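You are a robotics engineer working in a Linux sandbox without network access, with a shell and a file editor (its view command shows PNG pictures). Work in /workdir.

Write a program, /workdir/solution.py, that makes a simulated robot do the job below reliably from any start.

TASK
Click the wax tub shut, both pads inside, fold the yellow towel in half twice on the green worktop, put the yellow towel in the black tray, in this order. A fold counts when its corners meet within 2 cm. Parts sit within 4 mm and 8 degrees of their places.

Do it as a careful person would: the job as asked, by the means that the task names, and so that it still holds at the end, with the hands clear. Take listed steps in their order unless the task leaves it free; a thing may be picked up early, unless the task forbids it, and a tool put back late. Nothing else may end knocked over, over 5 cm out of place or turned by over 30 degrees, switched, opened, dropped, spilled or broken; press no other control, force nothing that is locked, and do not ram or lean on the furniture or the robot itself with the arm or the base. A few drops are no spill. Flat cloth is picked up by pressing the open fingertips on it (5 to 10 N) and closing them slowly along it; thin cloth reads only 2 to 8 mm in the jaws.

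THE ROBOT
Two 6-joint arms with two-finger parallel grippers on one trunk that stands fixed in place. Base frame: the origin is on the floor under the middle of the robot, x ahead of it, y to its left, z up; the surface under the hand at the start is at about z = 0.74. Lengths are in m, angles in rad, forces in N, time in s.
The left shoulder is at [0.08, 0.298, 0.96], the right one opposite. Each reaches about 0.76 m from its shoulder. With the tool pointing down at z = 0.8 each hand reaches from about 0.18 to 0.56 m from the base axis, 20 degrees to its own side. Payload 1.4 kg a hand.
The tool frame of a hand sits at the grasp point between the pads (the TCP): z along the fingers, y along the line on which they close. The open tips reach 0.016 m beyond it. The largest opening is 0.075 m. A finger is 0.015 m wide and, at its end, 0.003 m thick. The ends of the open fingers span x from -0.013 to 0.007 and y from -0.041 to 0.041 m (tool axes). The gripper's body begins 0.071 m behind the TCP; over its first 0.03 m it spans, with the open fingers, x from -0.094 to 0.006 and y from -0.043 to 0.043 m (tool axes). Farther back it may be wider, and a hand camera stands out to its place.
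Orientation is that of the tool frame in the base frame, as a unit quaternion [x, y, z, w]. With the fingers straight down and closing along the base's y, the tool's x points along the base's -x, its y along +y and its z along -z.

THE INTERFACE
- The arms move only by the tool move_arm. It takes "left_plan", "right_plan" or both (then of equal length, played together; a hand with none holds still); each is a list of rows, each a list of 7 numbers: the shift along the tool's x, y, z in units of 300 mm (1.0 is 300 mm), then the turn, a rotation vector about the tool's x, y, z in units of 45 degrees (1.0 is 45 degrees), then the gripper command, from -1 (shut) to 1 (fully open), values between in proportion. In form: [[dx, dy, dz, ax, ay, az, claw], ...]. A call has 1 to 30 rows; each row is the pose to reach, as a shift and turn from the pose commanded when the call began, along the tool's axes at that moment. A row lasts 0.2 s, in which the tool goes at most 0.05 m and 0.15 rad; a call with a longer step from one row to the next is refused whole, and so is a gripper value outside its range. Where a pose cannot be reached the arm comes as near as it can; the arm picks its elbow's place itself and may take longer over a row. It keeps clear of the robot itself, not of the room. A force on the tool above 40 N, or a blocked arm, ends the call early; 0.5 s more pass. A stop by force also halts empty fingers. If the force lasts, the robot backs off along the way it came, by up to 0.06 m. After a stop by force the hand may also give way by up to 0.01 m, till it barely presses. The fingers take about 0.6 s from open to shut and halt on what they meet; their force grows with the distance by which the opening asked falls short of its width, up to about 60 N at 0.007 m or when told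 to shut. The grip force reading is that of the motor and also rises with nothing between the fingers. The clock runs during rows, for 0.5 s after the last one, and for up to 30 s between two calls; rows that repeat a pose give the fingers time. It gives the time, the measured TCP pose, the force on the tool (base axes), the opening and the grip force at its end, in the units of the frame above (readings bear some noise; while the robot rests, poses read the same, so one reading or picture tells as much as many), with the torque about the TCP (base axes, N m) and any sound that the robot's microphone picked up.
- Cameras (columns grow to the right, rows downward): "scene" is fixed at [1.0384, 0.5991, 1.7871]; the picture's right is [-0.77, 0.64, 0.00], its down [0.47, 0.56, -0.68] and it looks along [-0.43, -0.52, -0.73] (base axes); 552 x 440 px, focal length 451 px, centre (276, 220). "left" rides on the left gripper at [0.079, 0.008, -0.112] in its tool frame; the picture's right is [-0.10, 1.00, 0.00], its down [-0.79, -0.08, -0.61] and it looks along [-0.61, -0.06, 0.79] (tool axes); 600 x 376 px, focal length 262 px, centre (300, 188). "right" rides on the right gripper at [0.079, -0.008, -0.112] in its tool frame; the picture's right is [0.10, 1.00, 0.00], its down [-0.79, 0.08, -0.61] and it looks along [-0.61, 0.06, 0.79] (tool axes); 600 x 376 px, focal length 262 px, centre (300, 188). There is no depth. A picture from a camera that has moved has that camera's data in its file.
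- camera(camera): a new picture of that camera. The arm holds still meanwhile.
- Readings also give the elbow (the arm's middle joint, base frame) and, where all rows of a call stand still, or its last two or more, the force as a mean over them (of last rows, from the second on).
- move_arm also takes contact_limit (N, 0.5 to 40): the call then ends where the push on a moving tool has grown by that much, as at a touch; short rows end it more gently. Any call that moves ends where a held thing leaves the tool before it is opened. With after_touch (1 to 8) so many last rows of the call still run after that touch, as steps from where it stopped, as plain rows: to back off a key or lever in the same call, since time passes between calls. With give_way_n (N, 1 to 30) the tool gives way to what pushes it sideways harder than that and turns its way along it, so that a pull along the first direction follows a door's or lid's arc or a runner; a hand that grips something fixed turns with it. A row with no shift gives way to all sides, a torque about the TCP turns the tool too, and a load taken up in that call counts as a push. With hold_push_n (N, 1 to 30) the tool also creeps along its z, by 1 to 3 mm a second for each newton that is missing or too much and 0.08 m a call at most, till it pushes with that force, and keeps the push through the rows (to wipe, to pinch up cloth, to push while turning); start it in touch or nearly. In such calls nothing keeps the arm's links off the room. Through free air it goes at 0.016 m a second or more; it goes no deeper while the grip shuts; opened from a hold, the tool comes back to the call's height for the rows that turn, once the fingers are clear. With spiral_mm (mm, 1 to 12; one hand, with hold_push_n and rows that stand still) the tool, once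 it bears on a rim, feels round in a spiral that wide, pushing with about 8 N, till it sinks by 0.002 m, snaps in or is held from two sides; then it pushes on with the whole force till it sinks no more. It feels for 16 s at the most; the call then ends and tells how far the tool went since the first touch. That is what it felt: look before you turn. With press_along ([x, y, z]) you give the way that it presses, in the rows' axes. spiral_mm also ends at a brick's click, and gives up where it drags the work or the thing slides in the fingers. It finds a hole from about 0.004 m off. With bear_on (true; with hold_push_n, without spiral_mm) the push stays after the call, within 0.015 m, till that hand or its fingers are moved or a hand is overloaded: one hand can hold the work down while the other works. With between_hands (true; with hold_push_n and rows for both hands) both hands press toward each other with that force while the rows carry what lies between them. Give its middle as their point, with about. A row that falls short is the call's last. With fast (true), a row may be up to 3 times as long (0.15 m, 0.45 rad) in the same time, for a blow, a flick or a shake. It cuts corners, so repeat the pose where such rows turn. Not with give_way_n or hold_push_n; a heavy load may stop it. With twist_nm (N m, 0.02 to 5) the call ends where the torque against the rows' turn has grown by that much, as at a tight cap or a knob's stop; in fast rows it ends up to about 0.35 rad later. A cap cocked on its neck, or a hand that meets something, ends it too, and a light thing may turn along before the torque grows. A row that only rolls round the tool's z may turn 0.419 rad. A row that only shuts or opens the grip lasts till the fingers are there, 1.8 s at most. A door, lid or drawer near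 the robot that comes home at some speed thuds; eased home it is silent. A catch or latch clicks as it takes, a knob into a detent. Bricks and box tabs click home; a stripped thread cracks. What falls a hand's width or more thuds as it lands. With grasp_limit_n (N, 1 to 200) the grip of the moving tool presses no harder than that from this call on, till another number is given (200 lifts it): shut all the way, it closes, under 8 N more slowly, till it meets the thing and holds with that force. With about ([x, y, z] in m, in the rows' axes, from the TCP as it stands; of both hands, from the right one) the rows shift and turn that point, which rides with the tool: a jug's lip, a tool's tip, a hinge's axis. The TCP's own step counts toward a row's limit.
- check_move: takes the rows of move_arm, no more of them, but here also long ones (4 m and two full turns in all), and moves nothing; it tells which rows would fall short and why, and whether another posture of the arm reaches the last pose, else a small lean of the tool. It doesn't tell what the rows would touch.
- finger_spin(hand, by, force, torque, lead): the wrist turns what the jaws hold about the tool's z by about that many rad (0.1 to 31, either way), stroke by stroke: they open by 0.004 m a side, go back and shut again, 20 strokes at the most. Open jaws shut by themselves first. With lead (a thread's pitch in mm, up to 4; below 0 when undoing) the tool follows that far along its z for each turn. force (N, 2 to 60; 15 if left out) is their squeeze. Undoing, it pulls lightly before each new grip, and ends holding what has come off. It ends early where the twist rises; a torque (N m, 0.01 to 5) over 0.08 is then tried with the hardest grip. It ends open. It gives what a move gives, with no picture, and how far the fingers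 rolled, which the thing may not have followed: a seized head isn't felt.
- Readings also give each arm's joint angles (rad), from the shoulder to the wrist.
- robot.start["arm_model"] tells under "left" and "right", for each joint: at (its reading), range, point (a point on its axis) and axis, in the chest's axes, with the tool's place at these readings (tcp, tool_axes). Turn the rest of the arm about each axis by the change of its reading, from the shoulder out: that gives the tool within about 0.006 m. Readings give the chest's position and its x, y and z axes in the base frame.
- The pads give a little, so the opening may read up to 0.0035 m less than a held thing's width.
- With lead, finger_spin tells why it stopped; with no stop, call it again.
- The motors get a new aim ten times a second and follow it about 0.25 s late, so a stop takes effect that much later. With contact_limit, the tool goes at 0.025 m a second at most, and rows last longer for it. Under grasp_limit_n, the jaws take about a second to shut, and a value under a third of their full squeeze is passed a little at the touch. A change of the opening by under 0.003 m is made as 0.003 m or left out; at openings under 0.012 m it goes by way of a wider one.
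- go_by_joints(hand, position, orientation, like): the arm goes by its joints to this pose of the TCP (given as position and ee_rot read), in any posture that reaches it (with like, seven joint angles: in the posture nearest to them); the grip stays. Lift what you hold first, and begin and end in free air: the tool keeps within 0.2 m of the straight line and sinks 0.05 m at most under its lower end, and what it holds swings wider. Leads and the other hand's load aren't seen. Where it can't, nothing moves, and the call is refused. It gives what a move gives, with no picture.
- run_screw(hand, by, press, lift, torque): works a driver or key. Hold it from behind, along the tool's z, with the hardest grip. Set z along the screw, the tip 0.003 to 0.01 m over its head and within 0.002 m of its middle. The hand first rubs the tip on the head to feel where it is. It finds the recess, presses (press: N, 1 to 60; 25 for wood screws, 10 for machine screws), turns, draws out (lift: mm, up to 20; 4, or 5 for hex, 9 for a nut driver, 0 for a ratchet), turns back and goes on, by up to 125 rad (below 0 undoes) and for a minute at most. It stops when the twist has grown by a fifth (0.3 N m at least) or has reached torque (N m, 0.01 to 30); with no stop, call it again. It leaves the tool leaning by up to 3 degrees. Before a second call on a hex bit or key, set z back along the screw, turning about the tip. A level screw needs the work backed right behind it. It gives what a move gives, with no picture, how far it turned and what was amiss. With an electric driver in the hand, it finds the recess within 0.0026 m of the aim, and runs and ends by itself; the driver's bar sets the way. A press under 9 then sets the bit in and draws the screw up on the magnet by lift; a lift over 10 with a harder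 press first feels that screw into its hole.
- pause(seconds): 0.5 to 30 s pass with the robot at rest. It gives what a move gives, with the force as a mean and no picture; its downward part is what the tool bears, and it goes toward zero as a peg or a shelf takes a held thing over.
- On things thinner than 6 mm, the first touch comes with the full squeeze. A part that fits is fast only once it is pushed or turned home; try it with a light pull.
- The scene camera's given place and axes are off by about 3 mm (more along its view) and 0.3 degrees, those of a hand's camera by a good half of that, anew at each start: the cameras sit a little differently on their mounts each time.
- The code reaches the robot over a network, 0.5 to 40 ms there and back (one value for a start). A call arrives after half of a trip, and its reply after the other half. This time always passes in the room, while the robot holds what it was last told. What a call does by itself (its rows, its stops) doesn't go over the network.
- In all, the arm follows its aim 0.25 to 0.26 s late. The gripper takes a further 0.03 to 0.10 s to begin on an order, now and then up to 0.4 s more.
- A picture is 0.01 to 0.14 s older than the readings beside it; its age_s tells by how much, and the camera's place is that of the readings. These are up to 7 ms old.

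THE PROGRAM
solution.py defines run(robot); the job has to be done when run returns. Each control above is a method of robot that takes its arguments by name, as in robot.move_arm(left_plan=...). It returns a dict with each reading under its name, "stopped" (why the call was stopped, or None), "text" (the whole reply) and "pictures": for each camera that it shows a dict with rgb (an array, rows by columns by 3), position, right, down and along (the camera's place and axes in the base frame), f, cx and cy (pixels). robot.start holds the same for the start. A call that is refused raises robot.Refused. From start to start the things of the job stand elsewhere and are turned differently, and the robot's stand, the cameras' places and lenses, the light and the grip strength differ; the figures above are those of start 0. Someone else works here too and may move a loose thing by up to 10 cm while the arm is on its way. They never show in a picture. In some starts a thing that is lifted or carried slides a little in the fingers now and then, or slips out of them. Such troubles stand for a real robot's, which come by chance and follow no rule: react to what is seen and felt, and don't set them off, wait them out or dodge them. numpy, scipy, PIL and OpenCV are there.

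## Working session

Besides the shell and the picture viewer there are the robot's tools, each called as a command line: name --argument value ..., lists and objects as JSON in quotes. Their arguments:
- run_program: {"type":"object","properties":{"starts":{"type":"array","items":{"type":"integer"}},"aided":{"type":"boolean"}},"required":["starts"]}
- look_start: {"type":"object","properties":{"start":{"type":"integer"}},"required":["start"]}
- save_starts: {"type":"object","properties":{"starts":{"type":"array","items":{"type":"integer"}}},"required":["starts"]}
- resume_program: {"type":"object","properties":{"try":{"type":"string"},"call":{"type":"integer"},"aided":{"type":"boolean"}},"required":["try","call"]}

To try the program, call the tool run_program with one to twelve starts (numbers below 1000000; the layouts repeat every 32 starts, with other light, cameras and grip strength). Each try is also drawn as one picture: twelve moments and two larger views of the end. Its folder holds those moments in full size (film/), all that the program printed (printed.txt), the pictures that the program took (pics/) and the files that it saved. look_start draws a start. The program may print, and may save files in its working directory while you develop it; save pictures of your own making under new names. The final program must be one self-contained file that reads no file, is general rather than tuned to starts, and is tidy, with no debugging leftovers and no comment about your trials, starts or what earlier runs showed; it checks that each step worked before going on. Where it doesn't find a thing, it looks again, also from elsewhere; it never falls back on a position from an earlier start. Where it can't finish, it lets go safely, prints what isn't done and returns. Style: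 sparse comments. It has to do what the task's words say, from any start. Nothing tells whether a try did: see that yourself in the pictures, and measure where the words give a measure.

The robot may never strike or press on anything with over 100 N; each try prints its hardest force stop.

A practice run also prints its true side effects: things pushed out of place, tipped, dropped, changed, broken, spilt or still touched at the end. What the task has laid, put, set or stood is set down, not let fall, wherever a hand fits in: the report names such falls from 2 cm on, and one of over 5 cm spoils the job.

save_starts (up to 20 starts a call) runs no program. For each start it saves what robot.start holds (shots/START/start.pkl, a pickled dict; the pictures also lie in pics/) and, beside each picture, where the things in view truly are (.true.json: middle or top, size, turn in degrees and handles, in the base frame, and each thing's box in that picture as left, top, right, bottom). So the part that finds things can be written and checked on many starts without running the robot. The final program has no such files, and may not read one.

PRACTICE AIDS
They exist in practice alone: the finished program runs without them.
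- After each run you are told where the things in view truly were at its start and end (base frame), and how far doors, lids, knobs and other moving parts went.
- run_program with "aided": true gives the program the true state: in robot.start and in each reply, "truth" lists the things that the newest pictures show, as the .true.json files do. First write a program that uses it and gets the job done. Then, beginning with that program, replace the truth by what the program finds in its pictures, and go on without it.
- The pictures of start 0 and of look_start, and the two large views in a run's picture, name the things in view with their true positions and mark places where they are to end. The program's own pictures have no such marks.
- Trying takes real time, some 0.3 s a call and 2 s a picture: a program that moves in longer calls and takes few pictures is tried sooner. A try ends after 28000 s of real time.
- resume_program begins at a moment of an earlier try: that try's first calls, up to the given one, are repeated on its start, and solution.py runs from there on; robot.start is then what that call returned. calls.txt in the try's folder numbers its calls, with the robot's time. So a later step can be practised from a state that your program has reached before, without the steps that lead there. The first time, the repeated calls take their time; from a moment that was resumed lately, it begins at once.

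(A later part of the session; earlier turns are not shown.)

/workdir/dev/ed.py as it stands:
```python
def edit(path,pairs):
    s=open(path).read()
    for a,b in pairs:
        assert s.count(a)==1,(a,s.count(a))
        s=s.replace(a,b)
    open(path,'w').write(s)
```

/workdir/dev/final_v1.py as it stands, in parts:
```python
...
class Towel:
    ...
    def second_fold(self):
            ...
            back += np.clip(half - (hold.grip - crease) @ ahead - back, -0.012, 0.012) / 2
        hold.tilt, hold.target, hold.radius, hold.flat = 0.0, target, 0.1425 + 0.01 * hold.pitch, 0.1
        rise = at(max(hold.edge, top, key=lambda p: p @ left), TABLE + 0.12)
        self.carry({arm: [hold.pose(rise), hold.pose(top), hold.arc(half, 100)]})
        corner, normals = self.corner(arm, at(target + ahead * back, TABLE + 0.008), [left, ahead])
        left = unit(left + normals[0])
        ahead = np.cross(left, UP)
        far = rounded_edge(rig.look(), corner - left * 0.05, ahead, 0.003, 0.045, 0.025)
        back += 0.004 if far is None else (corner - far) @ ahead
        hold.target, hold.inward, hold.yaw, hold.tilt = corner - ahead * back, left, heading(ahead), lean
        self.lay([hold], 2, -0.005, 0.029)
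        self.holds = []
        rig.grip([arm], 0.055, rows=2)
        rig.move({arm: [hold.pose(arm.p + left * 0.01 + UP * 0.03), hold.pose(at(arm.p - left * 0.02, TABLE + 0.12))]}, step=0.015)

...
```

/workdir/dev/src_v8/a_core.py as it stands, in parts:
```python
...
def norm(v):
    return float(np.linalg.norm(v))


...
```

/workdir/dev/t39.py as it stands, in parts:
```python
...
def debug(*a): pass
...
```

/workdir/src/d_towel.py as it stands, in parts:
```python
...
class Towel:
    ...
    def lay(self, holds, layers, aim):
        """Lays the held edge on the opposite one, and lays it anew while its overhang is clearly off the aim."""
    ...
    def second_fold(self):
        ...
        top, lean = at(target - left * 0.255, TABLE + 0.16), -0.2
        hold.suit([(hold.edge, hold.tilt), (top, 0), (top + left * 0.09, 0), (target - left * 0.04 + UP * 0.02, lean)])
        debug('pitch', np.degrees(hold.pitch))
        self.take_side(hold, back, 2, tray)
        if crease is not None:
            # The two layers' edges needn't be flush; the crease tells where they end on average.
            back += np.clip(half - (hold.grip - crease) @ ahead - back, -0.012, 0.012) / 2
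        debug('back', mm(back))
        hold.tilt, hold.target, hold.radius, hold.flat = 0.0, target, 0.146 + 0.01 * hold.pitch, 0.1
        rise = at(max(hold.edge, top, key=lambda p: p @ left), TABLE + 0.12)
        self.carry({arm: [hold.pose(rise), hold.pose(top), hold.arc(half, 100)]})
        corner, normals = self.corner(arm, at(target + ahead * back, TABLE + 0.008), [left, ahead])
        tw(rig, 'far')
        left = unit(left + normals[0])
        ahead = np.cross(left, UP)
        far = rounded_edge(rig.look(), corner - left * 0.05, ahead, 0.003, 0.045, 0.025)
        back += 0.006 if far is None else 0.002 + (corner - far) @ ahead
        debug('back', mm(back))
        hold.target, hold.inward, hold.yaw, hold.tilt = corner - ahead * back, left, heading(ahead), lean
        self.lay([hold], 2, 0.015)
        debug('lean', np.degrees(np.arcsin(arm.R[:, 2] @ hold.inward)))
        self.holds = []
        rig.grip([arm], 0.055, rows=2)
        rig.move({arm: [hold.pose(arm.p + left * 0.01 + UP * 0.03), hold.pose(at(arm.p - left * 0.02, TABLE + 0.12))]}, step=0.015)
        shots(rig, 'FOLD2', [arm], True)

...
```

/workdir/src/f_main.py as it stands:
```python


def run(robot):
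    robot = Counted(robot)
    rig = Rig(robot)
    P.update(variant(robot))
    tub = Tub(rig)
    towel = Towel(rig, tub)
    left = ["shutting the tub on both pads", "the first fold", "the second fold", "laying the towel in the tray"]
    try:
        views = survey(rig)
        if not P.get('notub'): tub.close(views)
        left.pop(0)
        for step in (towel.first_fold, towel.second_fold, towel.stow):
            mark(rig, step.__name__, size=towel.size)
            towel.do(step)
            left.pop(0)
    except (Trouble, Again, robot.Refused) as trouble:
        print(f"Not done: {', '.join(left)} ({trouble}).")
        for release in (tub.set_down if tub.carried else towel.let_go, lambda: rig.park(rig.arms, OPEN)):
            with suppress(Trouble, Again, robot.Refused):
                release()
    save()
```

```bash
cd /workdir && sed -n '/MARK first_fold/,$p' runs/148_start1095/debug.txt | cut -c1-220; cat > dev/t45.py <<'E'
import sys,glob,re,numpy as np
np.set_printoptions(precision=1,suppress=True,linewidth=250)
for d in sorted(sum([glob.glob('/workdir/runs/%s_*'%a) for a in sys.argv[1].split(',')],[])):
    try: T=open(d+'/debug.txt').read()
    except: continue
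    G=lambda tag:[np.array(eval(x),float) for x in re.findall(r'TOWEL %s (\[\[.*\]\])'%tag,T)]
    if not (G('FOLD1') and G('FOLD2')): continue
    F1,F2=G('FOLD1')[-1],G('FOLD2')[-1]
    l=F1[3,:2]-F1[2,:2]; l/=np.linalg.norm(l); M=np.array([[l[1],-l[0]],l])
    s1=T[T.index('MARK first_fold'):T.index('MARK second_fold')]; s2=T[T.index('MARK second_fold'):T.index('MARK stow')]
    o=lambda s:re.findall(r'overhang (\w)\w+ \[(-?\d+), .(\w)',s)
    print(d[14:].ljust(14),M@(F1[0]-F1[3])[:2],M@(F1[1]-F1[2])[:2],[''.join(x) for x in o(s1)],re.findall(r'lift .*? w ([\d.]+).*? w ([\d.]+)',s1),'|',((F2[1:3]-F2[3])[:,:2]@M.T).ravel(),[''.join(x) for x in o(s2)],re.findall(r'lift .*? w ([\d.]+)',s2))
E
python3 dev/t45.py 124,125,126,127,128,129,130,131,132,133,134,136,141,142,143,145,146,148
```

```text
 181.0 MARK first_fold 160
 183.7 find [[262.8, 10.3], [316.2, -326.8], [672.3, -278.1], [617.1, 75.3]] [-17.8   0.3  -1.4   1.1]
 183.7    TOWEL  [[272, 14, 744], [320, -326, 743], [674, -278, 745], [621, 73, 744]] 0.757 0.98
 188.9 approach left [265.2  -4.5 744. ] [270.1  -0.7 744. ]
 188.9 approach right [ 313.9 -311.9  744. ] [ 316.5 -314.2  744. ]
 191.4 approach left [270.1  -0.7 744. ] [269.   -1.7 744. ]
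 191.4 approach right [ 316.5 -314.2  744. ] [ 317.  -314.1  744. ]
 198.8 pressed | l tip [280.6   0.8 745.5] F [ 0.2 -1.1  8.3] w 35.6 g 0 | r tip [ 324.6 -312.8  742.3] F [ 0.   0.  11.2] w 35.8 g 0
 207.1 shut | l tip [287.7   2.3 746.1] F [-1.2 -0.1  3.4] w 4.0 g 52 | r tip [ 332.9 -312.6  742.6] F [-1.   0.6  4.6] w 3.6 g 12
 208.5 resqueezed | l tip [287.8   2.4 746.2] F [-0.2  1.3  2.7] w 4.0 g 53 | r tip [ 333.2 -312.9  742.8] F [-0.2  1.3  3.3] w 2.4 g 52
 210.0 lift | l tip [287.7   2.9 778.5] F [ 0.5  0.8 -2.1] w 4.0 g 52 | r tip [ 334.5 -312.8  779.6] F [ 0.9 -0.1 -1.8] w 2.4 g 52
 211.3    TOWEL lift [[290, 11, 786], [333, -323, 778], [659, -286, 745], [613, 70, 744]] 0.789 0.96
 211.3 shifts [ 0.  -6.3]
 215.3 corner scene left [476.9  49.2 744. ]
 215.3 corner scene right [ 533.4 -305.6  744. ]
 215.3    TOWEL far [[307, 8, 896], [351, -325, 886], [536, -306, 745], [482, 48, 744]] 0.897 0.58
 220.1 overhang left [-2, 'h'] radius 149.5
 220.1 overhang right [2, 'h'] radius 149.5
 220.1 laid | l tip [447.5  31.  761.5] F [-4.8  3.3  0.6] w 4.0 g 52 | r tip [ 498.3 -284.1  763.7] F [-3.8 -0.6  1.2] w 2.4 g 52
 220.1    TOWEL laid [[448, 39, 772], [495, -293, 761], [536, -306, 745], [482, 48, 744]] 0.783 0.51
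 224.5 FOLD1 | l tip [453.3  30.7 840.7] F [-0.1  0.9 -1.8] w 35.2 g 0 | r tip [ 502.2 -283.5  838.3] F [ 4.2  1.  -0.1] w 35.2 g 0
 225.7    TOWEL FOLD1 [[478, 47, 752], [531, -289, 761], [536, -306, 745], [482, 48, 744]] 0.761 0.52
 225.7 MARK second_fold 199
 229.8 find [[305.3, 23.0], [358.8, -330.6], [551.0, -304.3], [494.7, 53.6]] [-1.6 14.4  3.2 12.3]
 229.8    TOWEL  [[478, 47, 752], [531, -289, 761], [536, -306, 745], [482, 48, 744]] 0.761 0.52
 229.8 pitch 0.0
 229.8 room 54.7
 233.7 approach right [ 469.2 -316.9  748. ] [ 451.6 -319.7  748. ]
 236.2 approach right [ 451.6 -319.7  748. ] [ 452.1 -319.7  748. ]
 241.3 pressed | r tip [ 449.1 -303.2  744.5] F [2.2 0.6 9.3] w 48.2 g 0
 247.6 shut | r tip [ 445.2 -296.3  746.7] F [-0.7 -1.4  4.5] w 8.0 g 37
 248.9 lift | r tip [ 443.7 -295.1  777.6] F [-0.6  1.5 -1.3] w 6.4 g 29
 250.2    TOWEL lift [[480, 37, 752], [528, -286, 794], [519, -317, 766], [484, 37, 744]] 0.805 0.48
 250.2 back 86.0
 253.4 corner scene right [527.  -86.5 748. ]
 253.4    TOWEL far [[510, -94, 751], [550, -292, 898], [529, -355, 884], [514, -93, 744]] 0.907 0.34
 253.4 back 98.9
 258.3 overhang right [17, 'h'] radius 146.0
 258.3 laid | r tip [ 433.8 -139.7  765.9] F [ 0.2 -0.9  1.6] w 6.2 g 29
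 258.3    TOWEL laid [[510, -93, 749], [502, -93, 767], [501, -164, 789], [514, -93, 743]] 0.797 0.25
 258.3 lean -10.512113721052884
 262.1 FOLD2 | r tip [ 437.1 -158.4  857.8] F [-0.2  0.1 -2.3] w 55.2 g 0
 263.4    TOWEL FOLD2 [[510, -93, 748], [505, -90, 751], [509, -93, 768], [514, -93, 743]] 0.774 0.26
 263.4 MARK stow 229
 265.8 find [[343.4, -116.8], [359.4, -299.5], [580.0, -257.1], [533.5, -74.0]] [ 3.8 45.1  9.4 15.2]
 265.8    TOWEL  [[510, -93, 748], [505, -90, 751], [509, -93, 768], [514, -93, 743]] 0.774 0.26
 265.8 PROBE 0.028 0.058 0.26
 265.8 room 88.5
 269.6 approach right [ 442.1 -283.   756. ] [ 432.6 -284.2  756. ]
 272.1 approach right [ 432.6 -284.2  756. ] [ 433.8 -284.4  756. ]
 277.2 pressed | r tip [ 427.5 -260.8  749.8] F [0.9 0.7 9.3] w 64.0 g 0
 283.2 shut | r tip [ 423.6 -251.4  749.4] F [-0.9  0.   4.4] w 11.6 g 44
 284.7 pressed | r tip [ 422.8 -251.4  748.7] F [ 1.4  0.  10.2] w 14.0 g 14
 289.8 UNDONE | r tip [ 423.6 -244.4  839.8] F [ 1.  -0.8 -2.1] w 63.6 g 0
 291.1    TOWEL UNDONE [[512, -99, 748], [507, -95, 751], [512, -98, 767], [516, -99, 743]] 0.777 0.25
 291.1 AGAIN the jaws hold too few layers
 293.3 find [[340.3, -122.0], [360.0, -298.6], [571.6, -273.6], [538.4, -81.8]] [-1.9 33.5 15.1 22.5]
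 293.3    TOWEL  [[512, -99, 748], [507, -95, 751], [512, -98, 767], [516, -99, 743]] 0.777 0.25
 293.3 PROBE 0.028 0.068 0.2
 293.3 room 81.4
 297.1 approach right [ 438.1 -290.   756. ] [ 426.6 -283.   756. ]
 299.5 approach right [ 426.6 -283.   756. ] [ 426.7 -284.1  756. ]
 304.6 pressed | r tip [ 420.7 -254.3  748.6] F [1.1 0.9 8.5] w 74.2 g 0
 309.7 shut | r tip [ 417.5 -242.6  752.4] F [1.6 0.3 5. ] w 13.6 g 40
 311.1 lift | r tip [ 416.9 -241.5  778.1] F [ 0.  -0.1 -3.4] w 13.0 g 38
 312.3    TOWEL lift [[506, -107, 748], [501, -104, 751], [506, -107, 767], [510, -108, 743]] 0.816 0.21
 318.4 over | r tip [ 435.8 -505.1  808.9] F [-4.6  3.8 -0.3] w 12.8 g 38
 319.7    TOWEL over [[540, -397, 751], [537, -386, 752], [542, -393, 764], [544, -401, 747]] 0.844 0.19
 321.5 mid | r tip [ 436.  -541.3  773.4] F [-4.4  3.8  0.5] w 12.8 g 37
 322.7    TOWEL mid [[537, -411, 751], [533, -400, 752], [537, -408, 764], [541, -415, 747]] 0.809 0.22
 322.7 trailing 94.5
 327.1 STOWED | r tip [ 437.1 -541.2  877.2] F [-0.1  1.1 -2.6] w 39.8 g 0
 328.3    TOWEL STOWED [[537, -411, 751], [533, -400, 752], [538, -408, 764], [541, -415, 747]] 0.775 0.26
 330.6 stowed [[-82.7, -96.4], [100.2, 93.4]]
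125_start412   [-0.5  2.2] [ 4.2 13.4] ['l10h', 'r6h'] [('4.0', '2.6')] | [-1.2  3.4 -5.6 -1.8] ['r15h'] ['5.9']
125_start413   [-4.8  2.5] [ 3.6 15.7] ['l3h', 'r0h'] [('4.8', '3.2')] | [ 0.4  4.  -2.   0.2] ['r15h'] ['6.0']
125_start414   [1.3 1.9] [ 4.4 10.5] ['l4h', 'r5h'] [('4.1', '3.5')] | [-2.6  3.4 -3.8 -5.6] ['r24h'] ['6.9']
125_start415   [0. 0.] [-1.6 10.3] ['l-1h', 'r2h'] [('3.8', '3.5')] | [-6.1  6.9 -4.2 -1.4] ['r14h'] ['7.0']
125_start428   [-12.9   2.1] [ 1.1 13. ] ['l4h', 'r3h'] [('4.1', '3.6')] | [-14.   12.2 -12.    1. ] ['r7h'] ['8.0']
125_start429   [-5.  -1.2] [-0.5 12. ] ['l1h', 'r7h'] [('2.9', '2.9')] | [ 0.8  5.   1.2 -5. ] ['r19h'] ['6.2']
125_start430   [-2.5  3.4] [-0.4 10.2] ['l-1h', 'r6h'] [('4.5', '3.5')] | [-3.5  3.6 -3.6 -3.5] ['r14h'] ['6.5']
125_start431   [ 3.2 -5.6] [-1.1 12.3] ['l6h', 'r4h'] [('3.6', '2.8')] | [-6.3  5.  -3.7 -4.5] ['r15h'] ['6.4']
125_start432   [-3.1 -0.8] [-1.4 11.1] ['l-4h', 'r-5h'] [('3.9', '5.0')] | [-5.7  5.3 -5.3 -4.7] ['r10h'] ['7.0']
125_start433   [ 2.  -0.1] [ 0.7 11. ] ['l2h', 'r9h'] [('3.5', '3.8')] | [-0.8  4.1 -2.1 -1.9] ['r27h'] ['7.0']
125_start434   [-3.   0.3] [-4.7 11.6] ['l-4h', 'r-9h'] [('4.9', '2.5')] | [-7.6  3.9 -3.6 -4.6] ['r10h'] ['6.3']
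125_start435   [ 0.9 -1.1] [0.2 9.1] ['l-6h', 'r0h'] [('3.9', '5.1')] | [-5.3  5.7 -6.6 -4.2] ['r6h'] ['6.2']
126_start444   [-0.2 -1. ] [-4.1  8.3] ['l3h', 'r11h'] [('3.8', '3.8')] | [-10.9   1.8  -6.6  -9.7] ['r18h'] ['7.9']
126_start445   [-4.1 -0.6] [-2.   9.3] ['l6h', 'r3h'] [('3.6', '2.9')] | [ -4.1  -0.6  -2.3 -11.8] ['r16h'] ['7.5']
126_start446   [-1.6  3.2] [ 7.  14.2] ['l2h', 'r4h'] [('4.0', '3.5')] | [ 1.7  4.8 -5.2 -1.3] ['r18h'] ['6.3']
126_start447   [-2.7  2.3] [-0.8 10.2] ['l-3h', 'r-2h'] [('3.8', '3.5')] | [-4.1  7.6 -4.3 -2.5] ['r8h'] ['8.0']
126_start448   [-1.9  1.2] [-0.2  7.1] ['l5h', 'r6h'] [('3.8', '4.2')] | [-0.1  8.1 -1.3 -2.9] ['r11h'] ['7.0']
126_start449   [ 0.6 -2.1] [ 5.8 21.3] ['l-5h', 'r2h'] [('3.2', '2.6')] | [ -2.5 -13.8  -8.9 -15.7] ['r33h', 'r30h', 'r16h'] ['6.2']
126_start450   [-1.   0.1] [-3.8 11.5] ['l1h', 'r1h'] [('4.0', '5.0')] | [-4.   0.4 -1.9 -8.8] ['r17h'] ['6.8']
126_start451   [-1.6 -2.7] [-2.3  8.6] ['l3h', 'r5h'] [('3.9', '3.5')] | [-8.6  2.8 -7.7 -7.6] ['r15h'] ['6.6']
126_start452   [-6.1 -1.5] [-10.9  13.9] ['l-5h', 'r-8h'] [('4.8', '2.6')] | [-12.2  10.   -5.9   1.5] ['r14h'] ['7.3']
126_start453   [-3.4  4.5] [ 0.3 10. ] ['l-3h', 'r1h'] [('4.7', '4.7')] | [-6.9  9.  -6.1 -0.2] ['r11h'] ['6.6']
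126_start461   [-11.    0.8] [0.9 7. ] ['l8h', 'r4h'] [('4.2', '3.8')] | [-8.1  7.9 -6.9 -5.1] ['r14h'] ['8.3']
126_start474   [-3.5  4.5] [2.2 9.8] ['l3h', 'r-3h'] [('3.0', '3.6')] | [-5.1 15.7 -8.1  8. ] ['r11h'] ['6.3']
134_start476   [-4.6  2.1] [ 5.5 15.1] ['l3h', 'r-1h'] [('3.4', '2.6')] | [-2.   4.6 -9.4 -0.9] ['r17h'] ['6.5']
134_start477   [-3.   0.4] [14.4 17.2] ['l6h', 'r7h'] [('2.9', '3.6')] | [ 3.8  5.5 -5.9  0.8] ['r19h'] ['5.3']
134_start479   [-1.   0.1] [3.  7.7] ['l0h', 'r-1h'] [('4.4', '3.9')] | [-5.3  5.7 -9.7 -4.8] ['r9h'] ['7.5']
134_start480   [-3.9  1.3] [ 5.1 12.6] ['l2h', 'r2h'] [('4.2', '3.5')] | [-7.5  6.7 -7.3 -3.4] ['r6h'] ['7.2']
134_start481   [-2.3 -1.7] [ 1.5 16. ] ['l7h', 'r-5h'] [('3.8', '4.1')] | [-8.6  3.4 -7.7 -3.9] ['r12h'] ['6.2']
134_start484   [-1.1 -0.9] [-0.   8.1] ['l4h', 'r1h'] [('3.8', '3.4')] | [-9.6  4.2 -8.4 -3. ] ['r4h'] ['6.6']
134_start493   [-6.  -0.1] [2.9 9. ] ['l-5h', 'r12h'] [('4.6', '4.0')] | [ 0.9  7.   0.  -3. ] ['r24h'] ['6.7']
134_start494   [-5.6  3. ] [13.1 17. ] ['l-2h', 'r2h'] [('3.8', '3.5')] | [ -2.9   6.6 -14.8   2.5] ['r13h'] ['6.5']
134_start495   [-12.3   4.6] [-2.7 11.8] ['l1h', 'r1h'] [('3.5', '4.8')] | [-12.3   9.7  -8.6   2.8] ['r22h'] ['6.0']
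134_start497   [ 5.8 -3.4] [ 0.9 12. ] ['l2h', 'r15h'] [('4.0', '3.4')] | [-0.7  4.1 -0.6 -8. ] ['r23h'] ['8.0']
134_start499   [-0.6  3.1] [ 7.7 12.1] ['l-3h', 'r-3h'] [('3.9', '3.7')] | [ 0.3  2.  -8.2 -0.9] ['r14h'] ['6.5']
134_start506   [-2.8  1.4] [10.3 15.7] ['l-4h', 'r0h'] [('3.4', '2.6')] | [ -0.7   9.2 -10.9   1.6] ['r19h'] ['7.0']
136_start1043  [-0.3 -2. ] [-1.8 14.4] ['l6h', 'r3h'] [('3.6', '2.3')] | [-5.3  4.9 -1.9 -5.8] ['r8h'] ['7.6']
136_start1046  [-9.1  7.3] [ 4.  14.6] ['l2h', 'r0h'] [('3.9', '3.5')] | [-12.2  14.7 -13.2   6.8] ['r13h'] ['6.2']
136_start1047  [-2.   0.4] [ 2.3 11.8] ['l-6h', 'r-3h'] [('3.4', '2.7')] | [-5.  11.2 -5.7  2.1] ['r12h'] ['7.1']
141_start1066  [-1.9  3.1] [-0.7 11. ] ['l5h', 'r1h'] [('4.1', '2.9')] | [-8.7  8.3 -7.   0.2] ['r10h'] ['6.6']
145_start1066  [-2.   0.1] [-3.3 14.2] ['l4h', 'r-1h'] [('3.9', '3.2')] | [-5.7  5.3 -3.1 -1.8] ['r12h'] ['6.5']
145_start1081  [-0.5 -4. ] [-0.7 11.2] ['l1h', 'r-2h'] [('4.2', '4.5')] | [-3.1  7.4 -2.5 -3.7] ['r12h'] ['6.2']
145_start553   [-5.6  2.9] [ 6.  13.3] ['l1h', 'r0h'] [('3.7', '3.4')] | [ 2.5  9.7 -1.7  2.3] ['r9h'] ['6.2']
148_start1056  [-2.   0.2] [ 3.5 13.7] ['l4h', 'r-4h'] [('4.0', '4.6')] | [-4.4  5.5 -8.2 -1.1] ['r16h'] ['6.2']
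148_start1095  [-4.1 -0.4] [-2.4 17.6] ['l-2h', 'r2h'] [('4.0', '2.4')] | [-8.4  4.3 -4.9  0.8] ['r17h'] ['6.4']
148_start220   [-4.6 -2. ] [-0.1  8.2] ['l1h', 'r8h'] [('3.7', '3.9')] | [-11.    5.7  -9.2  -4. ] ['r17h'] ['6.7']
148_start307   [-17.8   2.5] [-0.6 10.2] ['l0h', 'r2h'] [('5.3', '3.7')] | [-10.6   3.5 -10.   -6.7] ['r12h'] ['6.5']
```

```bash
cd /workdir && python3 - <<'E'
exec(open('dev/ed.py').read())
edit('src/d_towel.py',[("back += 0.006 if far is None else 0.002 + (corner - far) @ ahead","back += 0.004 if far is None else (corner - far) @ ahead"),
("0.0, target, 0.146 + 0.01 * hold.pitch, 0.1","0.0, target, 0.144 + 0.01 * hold.pitch, 0.1"),
("self.lay([hold], 2, 0.015)","self.lay([hold], 2, 0.013)")])
E
echo "{'all': dict(notub=1)}" > dev/variants.txt; ./mk.sh src/c_tub.py src/d_towel.py src/e_survey.py src/f_main.py
```

```text
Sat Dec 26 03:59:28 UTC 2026
```

run_program --starts '[566,567,568,569,570,571,572,573,574,575,576,577]' --aided true

```text
start 566: the program ran to its end; ended at 244 s after 188 calls; force stops 0; side effects: none; picture: runs/154_start566/film.png
truly, at the start (base frame, m): wax tub middle [0.308, 0.513, 0.772], turned -179.0 degrees; wax pad middle [0.348, 0.246, 0.748], turned 36.0 degrees; wax pad middle [0.491, 0.424, 0.748], turned 131.0 degrees; tub lid middle [0.335, 0.374, 0.747], turned -47.0 degrees; yellow towel middle [0.431, 0.003, 0.744], its own corners [[0.233, 0.148, 0.744], [0.276, -0.192, 0.743], [0.631, -0.151, 0.745], [0.584, 0.202, 0.744]], 98% lying open; green worktop top [0.502, 0.0, 0.74], turned -90.0 degrees; black tray top [0.36, -0.35, 0.744], turned -90.0 degrees
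truly, at the end (base frame, m): wax tub middle [0.308, 0.513, 0.772], turned -179.0 degrees; wax pad middle [0.348, 0.246, 0.748], turned 36.0 degrees; wax pad middle [0.491, 0.424, 0.748], turned 131.0 degrees; tub lid middle [0.335, 0.374, 0.747], turned -47.0 degrees; yellow towel middle [0.379, -0.347, 0.756], its own corners [[0.445, -0.245, 0.752], [0.445, -0.241, 0.757], [0.448, -0.252, 0.765], [0.447, -0.249, 0.747]], 26% lying open; green worktop top [0.502, 0.0, 0.74], turned -90.0 degrees; black tray top [0.36, -0.35, 0.744], turned -90.0 degrees; black tray middle [0.36, -0.35, 0.76], turned -90.0 degrees

start 567: the program ran to its end; ended at 167 s after 124 calls; force stops 0; side effects: none; picture: runs/154_start567/film.png
truly, at the start (base frame, m): wax tub middle [0.305, 0.269, 0.772], turned 70.0 degrees; wax pad middle [0.513, 0.287, 0.748], turned 16.0 degrees; wax pad middle [0.473, 0.436, 0.748], turned 115.0 degrees; tub lid middle [0.309, 0.426, 0.747], turned -157.0 degrees; yellow towel middle [0.521, 0.004, 0.744], its own corners [[0.313, 0.134, 0.744], [0.381, -0.202, 0.743], [0.731, -0.135, 0.745], [0.659, 0.213, 0.744]], 98% lying open; green worktop top [0.552, 0.0, 0.74], turned -90.0 degrees; black tray top [0.41, -0.35, 0.744], turned -90.0 degrees; black tray middle [0.41, -0.35, 0.76], turned -90.0 degrees
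truly, at the end (base frame, m): wax tub middle [0.305, 0.269, 0.772], turned 70.0 degrees; wax pad middle [0.513, 0.287, 0.748], turned 16.0 degrees; wax pad middle [0.473, 0.436, 0.748], turned 115.0 degrees; tub lid middle [0.309, 0.426, 0.747], turned -157.0 degrees; yellow towel middle [0.41, -0.344, 0.756], its own corners [[0.49, -0.254, 0.753], [0.487, -0.252, 0.759], [0.495, -0.259, 0.764], [0.493, -0.253, 0.747]], 25% lying open; green worktop top [0.552, 0.0, 0.74], turned -90.0 degrees; black tray top [0.41, -0.35, 0.744], turned -90.0 degrees; black tray middle [0.41, -0.35, 0.76], turned -90.0 degrees

start 568: the program ran to its end; ended at 197 s after 164 calls; force stops 0; side effects: none; picture: runs/154_start568/film.png
truly, at the start (base frame, m): wax tub middle [0.499, 0.211, 0.772], turned -107.0 degrees; wax pad middle [0.4, 0.306, 0.748], turned -57.0 degrees; wax pad middle [0.279, 0.285, 0.748], turned 52.0 degrees; tub lid middle [0.35, 0.464, 0.747], turned 10.0 degrees; yellow towel middle [0.448, -0.032, 0.744], its own corners [[0.251, 0.113, 0.744], [0.293, -0.227, 0.743], [0.647, -0.186, 0.745], [0.601, 0.167, 0.744]], 98% lying open; green worktop top [0.552, -0.05, 0.74], turned -90.0 degrees; black tray top [0.41, -0.4, 0.744], turned -90.0 degrees
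truly, at the end (base frame, m): wax tub middle [0.499, 0.211, 0.772], turned -107.0 degrees; wax pad middle [0.4, 0.306, 0.748], turned -57.0 degrees; wax pad middle [0.279, 0.285, 0.748], turned 52.0 degrees; tub lid middle [0.35, 0.464, 0.747], turned 10.0 degrees; yellow towel middle [0.4, -0.407, 0.756], its own corners [[0.466, -0.309, 0.752], [0.475, -0.307, 0.754], [0.476, -0.319, 0.766], [0.47, -0.309, 0.747]], 26% lying open; green worktop top [0.552, -0.05, 0.74], turned -90.0 degrees; black tray top [0.41, -0.4, 0.744], turned -90.0 degrees; black tray middle [0.41, -0.4, 0.76], turned -90.0 degrees

start 569: the program ran to its end; ended at 134 s after 125 calls; force stops 0; side effects: none; picture: runs/154_start569/film.png
truly, at the start (base frame, m): wax tub middle [0.28, 0.436, 0.772], turned 178.0 degrees; wax pad middle [0.26, 0.353, 0.748], turned -156.0 degrees; wax pad middle [0.464, 0.279, 0.748], turned 74.0 degrees; tub lid middle [0.328, 0.258, 0.747], turned -83.0 degrees; yellow towel middle [0.516, -0.026, 0.744], its own corners [[0.319, 0.12, 0.744], [0.36, -0.22, 0.743], [0.715, -0.181, 0.745], [0.67, 0.172, 0.744]], 97% lying open; green worktop top [0.552, -0.05, 0.74], turned -90.0 degrees; black tray top [0.41, -0.4, 0.744], turned -90.0 degrees
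truly, at the end (base frame, m): wax tub middle [0.28, 0.436, 0.772], turned 178.0 degrees; wax pad middle [0.26, 0.353, 0.748], turned -156.0 degrees; wax pad middle [0.464, 0.279, 0.748], turned 74.0 degrees; tub lid middle [0.328, 0.258, 0.747], turned -83.0 degrees; yellow towel middle [0.414, -0.394, 0.756], its own corners [[0.489, -0.301, 0.752], [0.493, -0.299, 0.757], [0.497, -0.31, 0.764], [0.492, -0.302, 0.747]], 26% lying open; green worktop top [0.552, -0.05, 0.74], turned -90.0 degrees; black tray top [0.41, -0.4, 0.744], turned -90.0 degrees; black tray middle [0.41, -0.4, 0.76], turned -90.0 degrees

start 570: the program ran to its end; ended at 158 s after 128 calls; force stops 0; side effects: none; picture: runs/154_start570/film.png
truly, at the start (base frame, m): wax tub middle [0.566, 0.531, 0.772], turned 18.0 degrees; wax pad middle [0.428, 0.481, 0.748], turned -167.0 degrees; wax pad middle [0.462, 0.326, 0.748], turned 41.0 degrees; tub lid middle [0.33, 0.576, 0.747], turned -132.0 degrees; yellow towel middle [0.452, 0.058, 0.744], its own corners [[0.254, 0.202, 0.744], [0.298, -0.138, 0.743], [0.652, -0.095, 0.745], [0.604, 0.258, 0.744]], 98% lying open; green worktop top [0.552, 0.05, 0.74], turned -90.0 degrees; black tray top [0.41, -0.3, 0.744], turned -90.0 degrees; black tray middle [0.41, -0.3, 0.76], turned -90.0 degrees
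truly, at the end (base frame, m): wax tub middle [0.566, 0.531, 0.772], turned 18.0 degrees; wax pad middle [0.428, 0.481, 0.748], turned -167.0 degrees; wax pad middle [0.462, 0.326, 0.748], turned 41.0 degrees; tub lid middle [0.33, 0.576, 0.747], turned -132.0 degrees; yellow towel middle [0.412, -0.301, 0.756], its own corners [[0.491, -0.207, 0.752], [0.484, -0.202, 0.755], [0.485, -0.213, 0.766], [0.492, -0.209, 0.747]], 26% lying open; green worktop top [0.552, 0.05, 0.74], turned -90.0 degrees; black tray top [0.41, -0.3, 0.744], turned -90.0 degrees; black tray middle [0.41, -0.3, 0.76], turned -90.0 degrees

start 571: the program ran to its end; ended at 184 s after 150 calls; force stops 0; side effects: none; picture: runs/154_start571/film.png
truly, at the start (base frame, m): wax tub middle [0.435, 0.223, 0.772], turned -26.0 degrees; wax pad middle [0.321, 0.062, 0.748], turned -19.0 degrees; wax pad middle [0.578, 0.117, 0.748], turned -74.0 degrees; tub lid middle [0.398, 0.321, 0.747], turned 70.0 degrees; yellow towel middle [0.509, -0.138, 0.744], its own corners [[0.297, -0.015, 0.744], [0.376, -0.349, 0.743], [0.724, -0.269, 0.745], [0.639, 0.076, 0.744]], 98% lying open; green worktop top [0.552, -0.15, 0.74], turned -90.0 degrees; black tray top [0.41, -0.5, 0.744], turned -90.0 degrees; red tray middle [0.31, 0.76, 0.753], turned -90.0 degrees; black tray middle [0.41, -0.5, 0.76], turned -90.0 degrees
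truly, at the end (base frame, m): wax tub middle [0.435, 0.223, 0.772], turned -26.0 degrees; wax pad middle [0.321, 0.062, 0.748], turned -19.0 degrees; wax pad middle [0.578, 0.117, 0.748], turned -74.0 degrees; tub lid middle [0.398, 0.321, 0.747], turned 70.0 degrees; yellow towel middle [0.412, -0.513, 0.756], its own corners [[0.49, -0.415, 0.753], [0.486, -0.421, 0.759], [0.494, -0.437, 0.767], [0.492, -0.413, 0.747]], 26% lying open; green worktop top [0.552, -0.15, 0.74], turned -90.0 degrees; black tray top [0.41, -0.5, 0.744], turned -90.0 degrees; black tray middle [0.41, -0.5, 0.76], turned -90.0 degrees; red tray middle [0.31, 0.76, 0.753], turned -90.0 degrees

start 572: the program ran to its end; ended at 149 s after 122 calls; force stops 0; side effects: none; picture: runs/154_start572/film.png
truly, at the start (base frame, m): wax tub middle [0.417, 0.421, 0.772], turned 35.0 degrees; wax pad middle [0.484, 0.191, 0.748], turned 110.0 degrees; wax pad middle [0.418, 0.279, 0.748], turned -163.0 degrees; tub lid middle [0.345, 0.186, 0.747], turned -46.0 degrees; yellow towel middle [0.435, -0.071, 0.744], its own corners [[0.223, 0.053, 0.744], [0.301, -0.281, 0.743], [0.649, -0.203, 0.745], [0.566, 0.143, 0.744]], 98% lying open; green worktop top [0.552, -0.1, 0.74], turned -90.0 degrees; black tray top [0.41, -0.45, 0.744], turned -90.0 degrees
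truly, at the end (base frame, m): wax tub middle [0.417, 0.421, 0.772], turned 35.0 degrees; wax pad middle [0.484, 0.191, 0.748], turned 110.0 degrees; wax pad middle [0.418, 0.279, 0.748], turned -163.0 degrees; tub lid middle [0.345, 0.186, 0.747], turned -46.0 degrees; yellow towel middle [0.413, -0.45, 0.756], its own corners [[0.483, -0.354, 0.752], [0.491, -0.353, 0.755], [0.494, -0.365, 0.766], [0.487, -0.354, 0.747]], 26% lying open; green worktop top [0.552, -0.1, 0.74], turned -90.0 degrees; black tray top [0.41, -0.45, 0.744], turned -90.0 degrees; black tray middle [0.41, -0.45, 0.76], turned -90.0 degrees

start 573: the program ran to its end; ended at 154 s after 121 calls; force stops 0; side effects: none; picture: runs/154_start573/film.png
truly, at the start (base frame, m): wax tub middle [0.272, 0.275, 0.772], turned 92.0 degrees; wax pad middle [0.361, 0.343, 0.748], turned -69.0 degrees; wax pad middle [0.405, 0.44, 0.748], turned 161.0 degrees; tub lid middle [0.303, 0.457, 0.747], turned -2.0 degrees; yellow towel middle [0.467, 0.083, 0.744], its own corners [[0.27, 0.229, 0.744], [0.311, -0.111, 0.743], [0.666, -0.072, 0.745], [0.621, 0.281, 0.744]], 98% lying open; green worktop top [0.502, 0.05, 0.74], turned -90.0 degrees; black tray top [0.36, -0.3, 0.744], turned -90.0 degrees; black tray middle [0.36, -0.3, 0.76], turned -90.0 degrees
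truly, at the end (base frame, m): wax tub middle [0.272, 0.275, 0.772], turned 92.0 degrees; wax pad middle [0.361, 0.343, 0.748], turned -69.0 degrees; wax pad middle [0.405, 0.44, 0.748], turned 161.0 degrees; tub lid middle [0.303, 0.457, 0.747], turned -2.0 degrees; yellow towel middle [0.363, -0.295, 0.756], its own corners [[0.44, -0.202, 0.752], [0.447, -0.207, 0.752], [0.45, -0.216, 0.762], [0.443, -0.204, 0.747]], 26% lying open; green worktop top [0.502, 0.05, 0.74], turned -90.0 degrees; black tray top [0.36, -0.3, 0.744], turned -90.0 degrees; black tray middle [0.36, -0.3, 0.76], turned -90.0 degrees

start 574: the program ran to its end; ended at 143 s after 123 calls; force stops 0; side effects: none; picture: runs/154_start574/film.png
truly, at the start (base frame, m): wax tub middle [0.39, 0.443, 0.772], turned 144.0 degrees; wax pad middle [0.443, 0.244, 0.748], turned -154.0 degrees; wax pad middle [0.509, 0.466, 0.748], turned -168.0 degrees; tub lid middle [0.354, 0.268, 0.747], turned 89.0 degrees; yellow towel middle [0.463, 0.004, 0.744], its own corners [[0.264, 0.147, 0.744], [0.31, -0.193, 0.743], [0.664, -0.148, 0.745], [0.613, 0.205, 0.744]], 98% lying open; green worktop top [0.552, 0.0, 0.74], turned -90.0 degrees; black tray top [0.41, -0.35, 0.744], turned -90.0 degrees; black tray middle [0.41, -0.35, 0.76], turned -90.0 degrees
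truly, at the end (base frame, m): wax tub middle [0.39, 0.443, 0.772], turned 144.0 degrees; wax pad middle [0.443, 0.244, 0.748], turned -154.0 degrees; wax pad middle [0.509, 0.466, 0.748], turned -168.0 degrees; tub lid middle [0.354, 0.268, 0.747], turned 89.0 degrees; yellow towel middle [0.418, -0.35, 0.756], its own corners [[0.493, -0.255, 0.752], [0.494, -0.252, 0.758], [0.497, -0.265, 0.766], [0.495, -0.256, 0.747]], 26% lying open; green worktop top [0.552, 0.0, 0.74], turned -90.0 degrees; black tray top [0.41, -0.35, 0.744], turned -90.0 degrees; black tray middle [0.41, -0.35, 0.76], turned -90.0 degrees

start 575: the program ran to its end; ended at 144 s after 127 calls; force stops 0; side effects: none; picture: runs/154_start575/film.png
truly, at the start (base frame, m): wax tub middle [0.368, 0.225, 0.772], turned -10.0 degrees; wax pad middle [0.62, 0.329, 0.748], turned -20.0 degrees; wax pad middle [0.517, 0.229, 0.748], turned 91.0 degrees; tub lid middle [0.566, 0.424, 0.747], turned 30.0 degrees; yellow towel middle [0.558, -0.002, 0.744], its own corners [[0.361, 0.144, 0.744], [0.402, -0.197, 0.743], [0.757, -0.157, 0.745], [0.711, 0.196, 0.744]], 98% lying open; green worktop top [0.652, -0.05, 0.74], turned -90.0 degrees; black tray top [0.51, -0.4, 0.744], turned -90.0 degrees
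truly, at the end (base frame, m): wax tub middle [0.368, 0.225, 0.772], turned -10.0 degrees; wax pad middle [0.62, 0.329, 0.748], turned -20.0 degrees; wax pad middle [0.517, 0.229, 0.748], turned 91.0 degrees; tub lid middle [0.566, 0.424, 0.747], turned 30.0 degrees; yellow towel middle [0.515, -0.393, 0.756], its own corners [[0.594, -0.302, 0.752], [0.589, -0.296, 0.755], [0.596, -0.31, 0.764], [0.595, -0.302, 0.747]], 26% lying open; green worktop top [0.652, -0.05, 0.74], turned -90.0 degrees; black tray top [0.51, -0.4, 0.744], turned -90.0 degrees; black tray middle [0.51, -0.4, 0.76], turned -90.0 degrees

start 576: the program ran to its end; ended at 136 s after 124 calls; force stops 0; side effects: none; picture: runs/154_start576/film.png
truly, at the start (base frame, m): wax tub middle [0.521, 0.421, 0.772], turned -122.0 degrees; wax pad middle [0.546, 0.19, 0.748], turned -23.0 degrees; wax pad middle [0.328, 0.357, 0.748], turned 1.0 degrees; tub lid middle [0.442, 0.223, 0.747], turned 128.0 degrees; yellow towel middle [0.498, -0.047, 0.744], its own corners [[0.304, 0.104, 0.744], [0.338, -0.238, 0.743], [0.693, -0.206, 0.745], [0.656, 0.148, 0.744]], 97% lying open; green worktop top [0.602, -0.05, 0.74], turned -90.0 degrees; black tray top [0.46, -0.4, 0.744], turned -90.0 degrees; black tray middle [0.46, -0.4, 0.76], turned -90.0 degrees
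truly, at the end (base frame, m): wax tub middle [0.521, 0.421, 0.772], turned -122.0 degrees; wax pad middle [0.546, 0.19, 0.748], turned -23.0 degrees; wax pad middle [0.328, 0.357, 0.748], turned 1.0 degrees; tub lid middle [0.442, 0.223, 0.747], turned 128.0 degrees; yellow towel middle [0.462, -0.392, 0.756], its own corners [[0.541, -0.297, 0.753], [0.534, -0.293, 0.758], [0.541, -0.307, 0.764], [0.541, -0.298, 0.747]], 26% lying open; green worktop top [0.602, -0.05, 0.74], turned -90.0 degrees; black tray top [0.46, -0.4, 0.744], turned -90.0 degrees; black tray middle [0.46, -0.4, 0.76], turned -90.0 degrees

start 577: the program ran to its end; ended at 198 s after 161 calls; force stops 0; side effects: none; picture: runs/154_start577/film.png
truly, at the start (base frame, m): wax tub middle [0.473, 0.49, 0.772], turned -164.0 degrees; wax pad middle [0.36, 0.364, 0.748], turned -97.0 degrees; wax pad middle [0.516, 0.244, 0.748], turned 112.0 degrees; tub lid middle [0.497, 0.383, 0.747], turned -170.0 degrees; yellow towel middle [0.548, 0.026, 0.744], its own corners [[0.344, 0.162, 0.744], [0.402, -0.176, 0.743], [0.754, -0.119, 0.745], [0.692, 0.231, 0.744]], 98% lying open; green worktop top [0.652, 0.0, 0.74], turned -90.0 degrees; black tray top [0.51, -0.35, 0.744], turned -90.0 degrees
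truly, at the end (base frame, m): wax tub middle [0.473, 0.49, 0.772], turned -164.0 degrees; wax pad middle [0.36, 0.364, 0.748], turned -97.0 degrees; wax pad middle [0.516, 0.244, 0.748], turned 112.0 degrees; tub lid middle [0.497, 0.383, 0.747], turned -170.0 degrees; yellow towel middle [0.502, -0.352, 0.756], its own corners [[0.575, -0.255, 0.752], [0.577, -0.255, 0.758], [0.581, -0.267, 0.767], [0.574, -0.252, 0.747]], 26% lying open; green worktop top [0.652, 0.0, 0.74], turned -90.0 degrees; black tray top [0.51, -0.35, 0.744], turned -90.0 degrees; black tray middle [0.51, -0.35, 0.76], turned -90.0 degrees
```

```bash
cd /workdir && python3 dev/t42.py 154 12; python3 dev/t43.py 154; python3 dev/t45.py 154; grep -H AGAIN runs/154_*/debug.txt | cut -c1-150
```

```text
                Ax1   Ay1   Bx1   By1   Ax2   Ay2   Bx2   By2   Cx2   Cy2    Ax    Ay    Bx    By    Cx    Cy    m1    m2    mS  m2_3  mS_3
 12 over 20: [2 0 1 7 7]
154_start571     -7    -3    -3    18    -6    -2   -10    -3    -7    -6    -2    -2    -6    -8     2   -24    18    11    24    20    31
154_start573     -4     0     3    13    -4     1     2    -5    -2    -8    -3     2     4    -3     7   -12    13     9    17    20    20
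154_start577     -1    -1     1    15    -1    -1    -6    -5    -1   -15     1    -3     3    -3     7   -15    15    15    17    27    26
154_start575     -3    -2    -4    11    -3    -1   -10     4    -2    -8    -1     0    -6     6     1    -8    12    13    16    19    19
154_start576      1    -2    -3     7     1    -2    -6     3    -4   -10     0     1    -7     5     0    -9     8    12    16    21    19
154_start572     -6    -1     7    14    -6     0     2    -4    -4   -11    -4     0     4     1     7   -11    16    12    16    24    23
154_start568     -8     4    11    19    -6     5     2     6    -8     4    -4     0     5     2     6   -10    22     9    14    20    22
154_start574     -6     1     2    10    -5     1    -6     4    -6    -6    -2     1    -1     4     2    -9    10    10    13    23    21
154_start569     -4     1     1    10    -4     2     0     1    -2    -7    -3     1     1     3     5    -8    10     9    12    18    19
154_start566     -1     5     8    13     1     5     3     8    -4     3    -2     4    -2     8     1    -3    15     8    11    21    18
154_start570      0     0     0    22     0     1    -6     6   -16    -1    -1     2    -8     7    -7    -4    22    16    11    24    21
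154_start567     -4    -1    -5    13    -5    -2    -7    -1    -1    -6    -3    -1    -6     1     2    -6    14     8    11    19    18
mean           -3.7   0.1   1.5  13.7  -3.2   0.5  -3.4   1.0  -4.7  -5.8  -2.0   0.4  -1.6   1.9   2.8  -9.9  14.6  11.1  14.8  21.3  21.6
sd              2.7   2.4   4.9   4.0   2.5   2.4   4.8   4.4   4.0   5.4   1.5   1.8   4.7   4.5   3.9   5.3   4.2   2.7   3.5   2.5   3.6
154_start566      5    8    3 |    4    7   -1 |    5    9   -2 |    4    8   -3 |    4    8   -3 [11.  4.] ['102.1']
154_start567     -2   -1   -6 |   -2   -2   -6 |   -2    1   -7 |   -2    1   -6 |   -1    1   -6 [14.1  1. ] ['94.0']
154_start568      5    6    4 |    6    6    3 |    1    2  -10 |    0    2  -10 |    0    2  -10 [12.3  3. ] ['90.6']
154_start569      2    1   -7 |    2    1   -6 |    2    3   -8 |    1    3   -8 |    1    3   -8 [13.2  1. ] ['109.2']
154_start570      1    6   -1 |    0    5   -2 |    2    8   -2 |    1    7   -3 |    2    7   -4 [14.3  1. ] ['113.0', '104.4']
154_start571     -2   -3   -6 |   -2   -3   -8 |   -1   -7  -22 |   -2   -8  -23 |   -2   -8  -24 [13.9  2. ] ['93.5']
154_start572      0   -4  -11 |    0   -3  -11 |    1    2  -10 |    1    2  -10 |    0    1  -11 [13.1  1. ] ['97.8']
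154_start573      1   -5   -8 |    1   -5   -8 |    3   -3  -12 |    2   -4  -12 |    2   -3  -12 [13.2  1. ] ['93.1']
154_start574      1    4   -6 |    0    3   -7 |    1    4   -8 |    1    3   -8 |    1    4   -9 [13.5  1. ] ['110.0']
154_start575     -1    4   -8 |   -3    3   -8 |    0    6   -6 |    0    6   -6 |    0    6   -8 [13.5  1. ] ['108.5']
154_start576     -2    3  -10 |   -2    2   -9 |    0    5   -8 |    1    5   -8 |    1    5   -9 [13.  1.] ['105.9']
154_start577     -1   -5  -15 |   -1   -3  -14 |   -3   -3  -15 |   -3   -3  -15 |   -3   -3  -15 [12.7  3. ] ['106.7']
[ 0.5  1.  -5.8  0.3  1.  -6.3  0.8  2.2 -9.2  0.3  1.8 -9.3  0.4  1.9 -9.9 13.2  1.7]
[2.4 4.4 5.4 2.5 3.9 4.3 2.1 4.5 5.2 1.8 4.6 5.3 1.8 4.5 5.3 0.8 1. ]
154_start566   [-1.4  5.2] [ 7.7 13.1] ['l3h', 'r1h'] [('3.8', '2.7')] | [ 3.   7.7 -3.6  3.5] ['r12h'] ['6.1']
154_start567   [-4.3 -1.1] [-5.3 13.4] ['l-6h', 'r-3h'] [('3.8', '3.0')] | [-7.5 -1.5 -1.3 -5.9] ['r23h'] ['7.2']
154_start568   [-7.5  4.1] [10.7 18.7] ['l3h', 'r-4h'] [('3.8', '4.2')] | [ 1.8  5.8 -7.5  4.1] ['r8h'] ['6.3']
154_start569   [-4.   0.5] [1.3 9.9] ['l0h', 'r4h'] [('3.6', '3.2')] | [ 0.1  1.  -1.9 -6.8] ['r10h'] ['7.2']
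154_start570   [0. 0.] [ 0.2 22.2] ['l2h', 'r4h'] [('4.1', '2.7')] | [ -6.2   6.  -16.3  -0.6] ['r30h'] ['6.5']
154_start571   [-7.2 -3.1] [-3.1 17.6] ['l-5h', 'r-3h'] [('3.2', '2.0')] | [-10.3  -3.2  -7.1  -6.2] ['r15h'] ['6.4']
154_start572   [-6.3 -0.6] [ 7.2 13.7] ['l5h', 'r3h'] [('4.2', '2.6')] | [  2.3  -3.6  -3.6 -11.5] ['r13h'] ['6.1']
154_start573   [-4.   0.4] [ 3.4 12.7] ['l3h', 'r4h'] [('3.6', '4.4')] | [ 2.4 -5.3 -1.9 -7.8] ['r17h'] ['6.2']
154_start574   [-6.   0.7] [2.2 9.8] ['l6h', 'r4h'] [('3.6', '2.7')] | [-5.6  3.7 -5.8 -6.3] ['r9h'] ['7.4']
154_start575   [-3.5 -2.5] [-4.3 10.9] ['l-2h', 'r3h'] [('3.6', '4.0')] | [-9.5  3.6 -2.3 -7.7] ['r16h'] ['8.6']
154_start576   [ 0.8 -2.1] [-3.3  7.4] ['l6h', 'r3h'] [('4.1', '3.1')] | [-5.8  2.6 -4.  -9.7] ['r16h'] ['7.4']
154_start577   [-1.1 -0.8] [ 1.4 15. ] ['l-1h', 'r3h'] [('4.0', '2.8')] | [ -5.9  -5.1  -1.4 -15. ] ['r16h'] ['9.3']
runs/154_start566/debug.txt: 134.4 AGAIN the jaws hold too few layers
runs/154_start566/debug.txt: 170.1 AGAIN the jaws hold too few layers
runs/154_start566/debug.txt: 200.0 AGAIN the jaws hold too few layers
runs/154_start568/debug.txt: 129.5 AGAIN the jaws hold too few layers
runs/154_start568/debug.txt: 156.6 AGAIN the jaws hold too few layers
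runs/154_start571/debug.txt: 137.5 AGAIN the jaws hold too few layers
runs/154_start577/debug.txt: 125.0 AGAIN the jaws hold too few layers
runs/154_start577/debug.txt: 153.3 AGAIN the jaws hold too few layers
```

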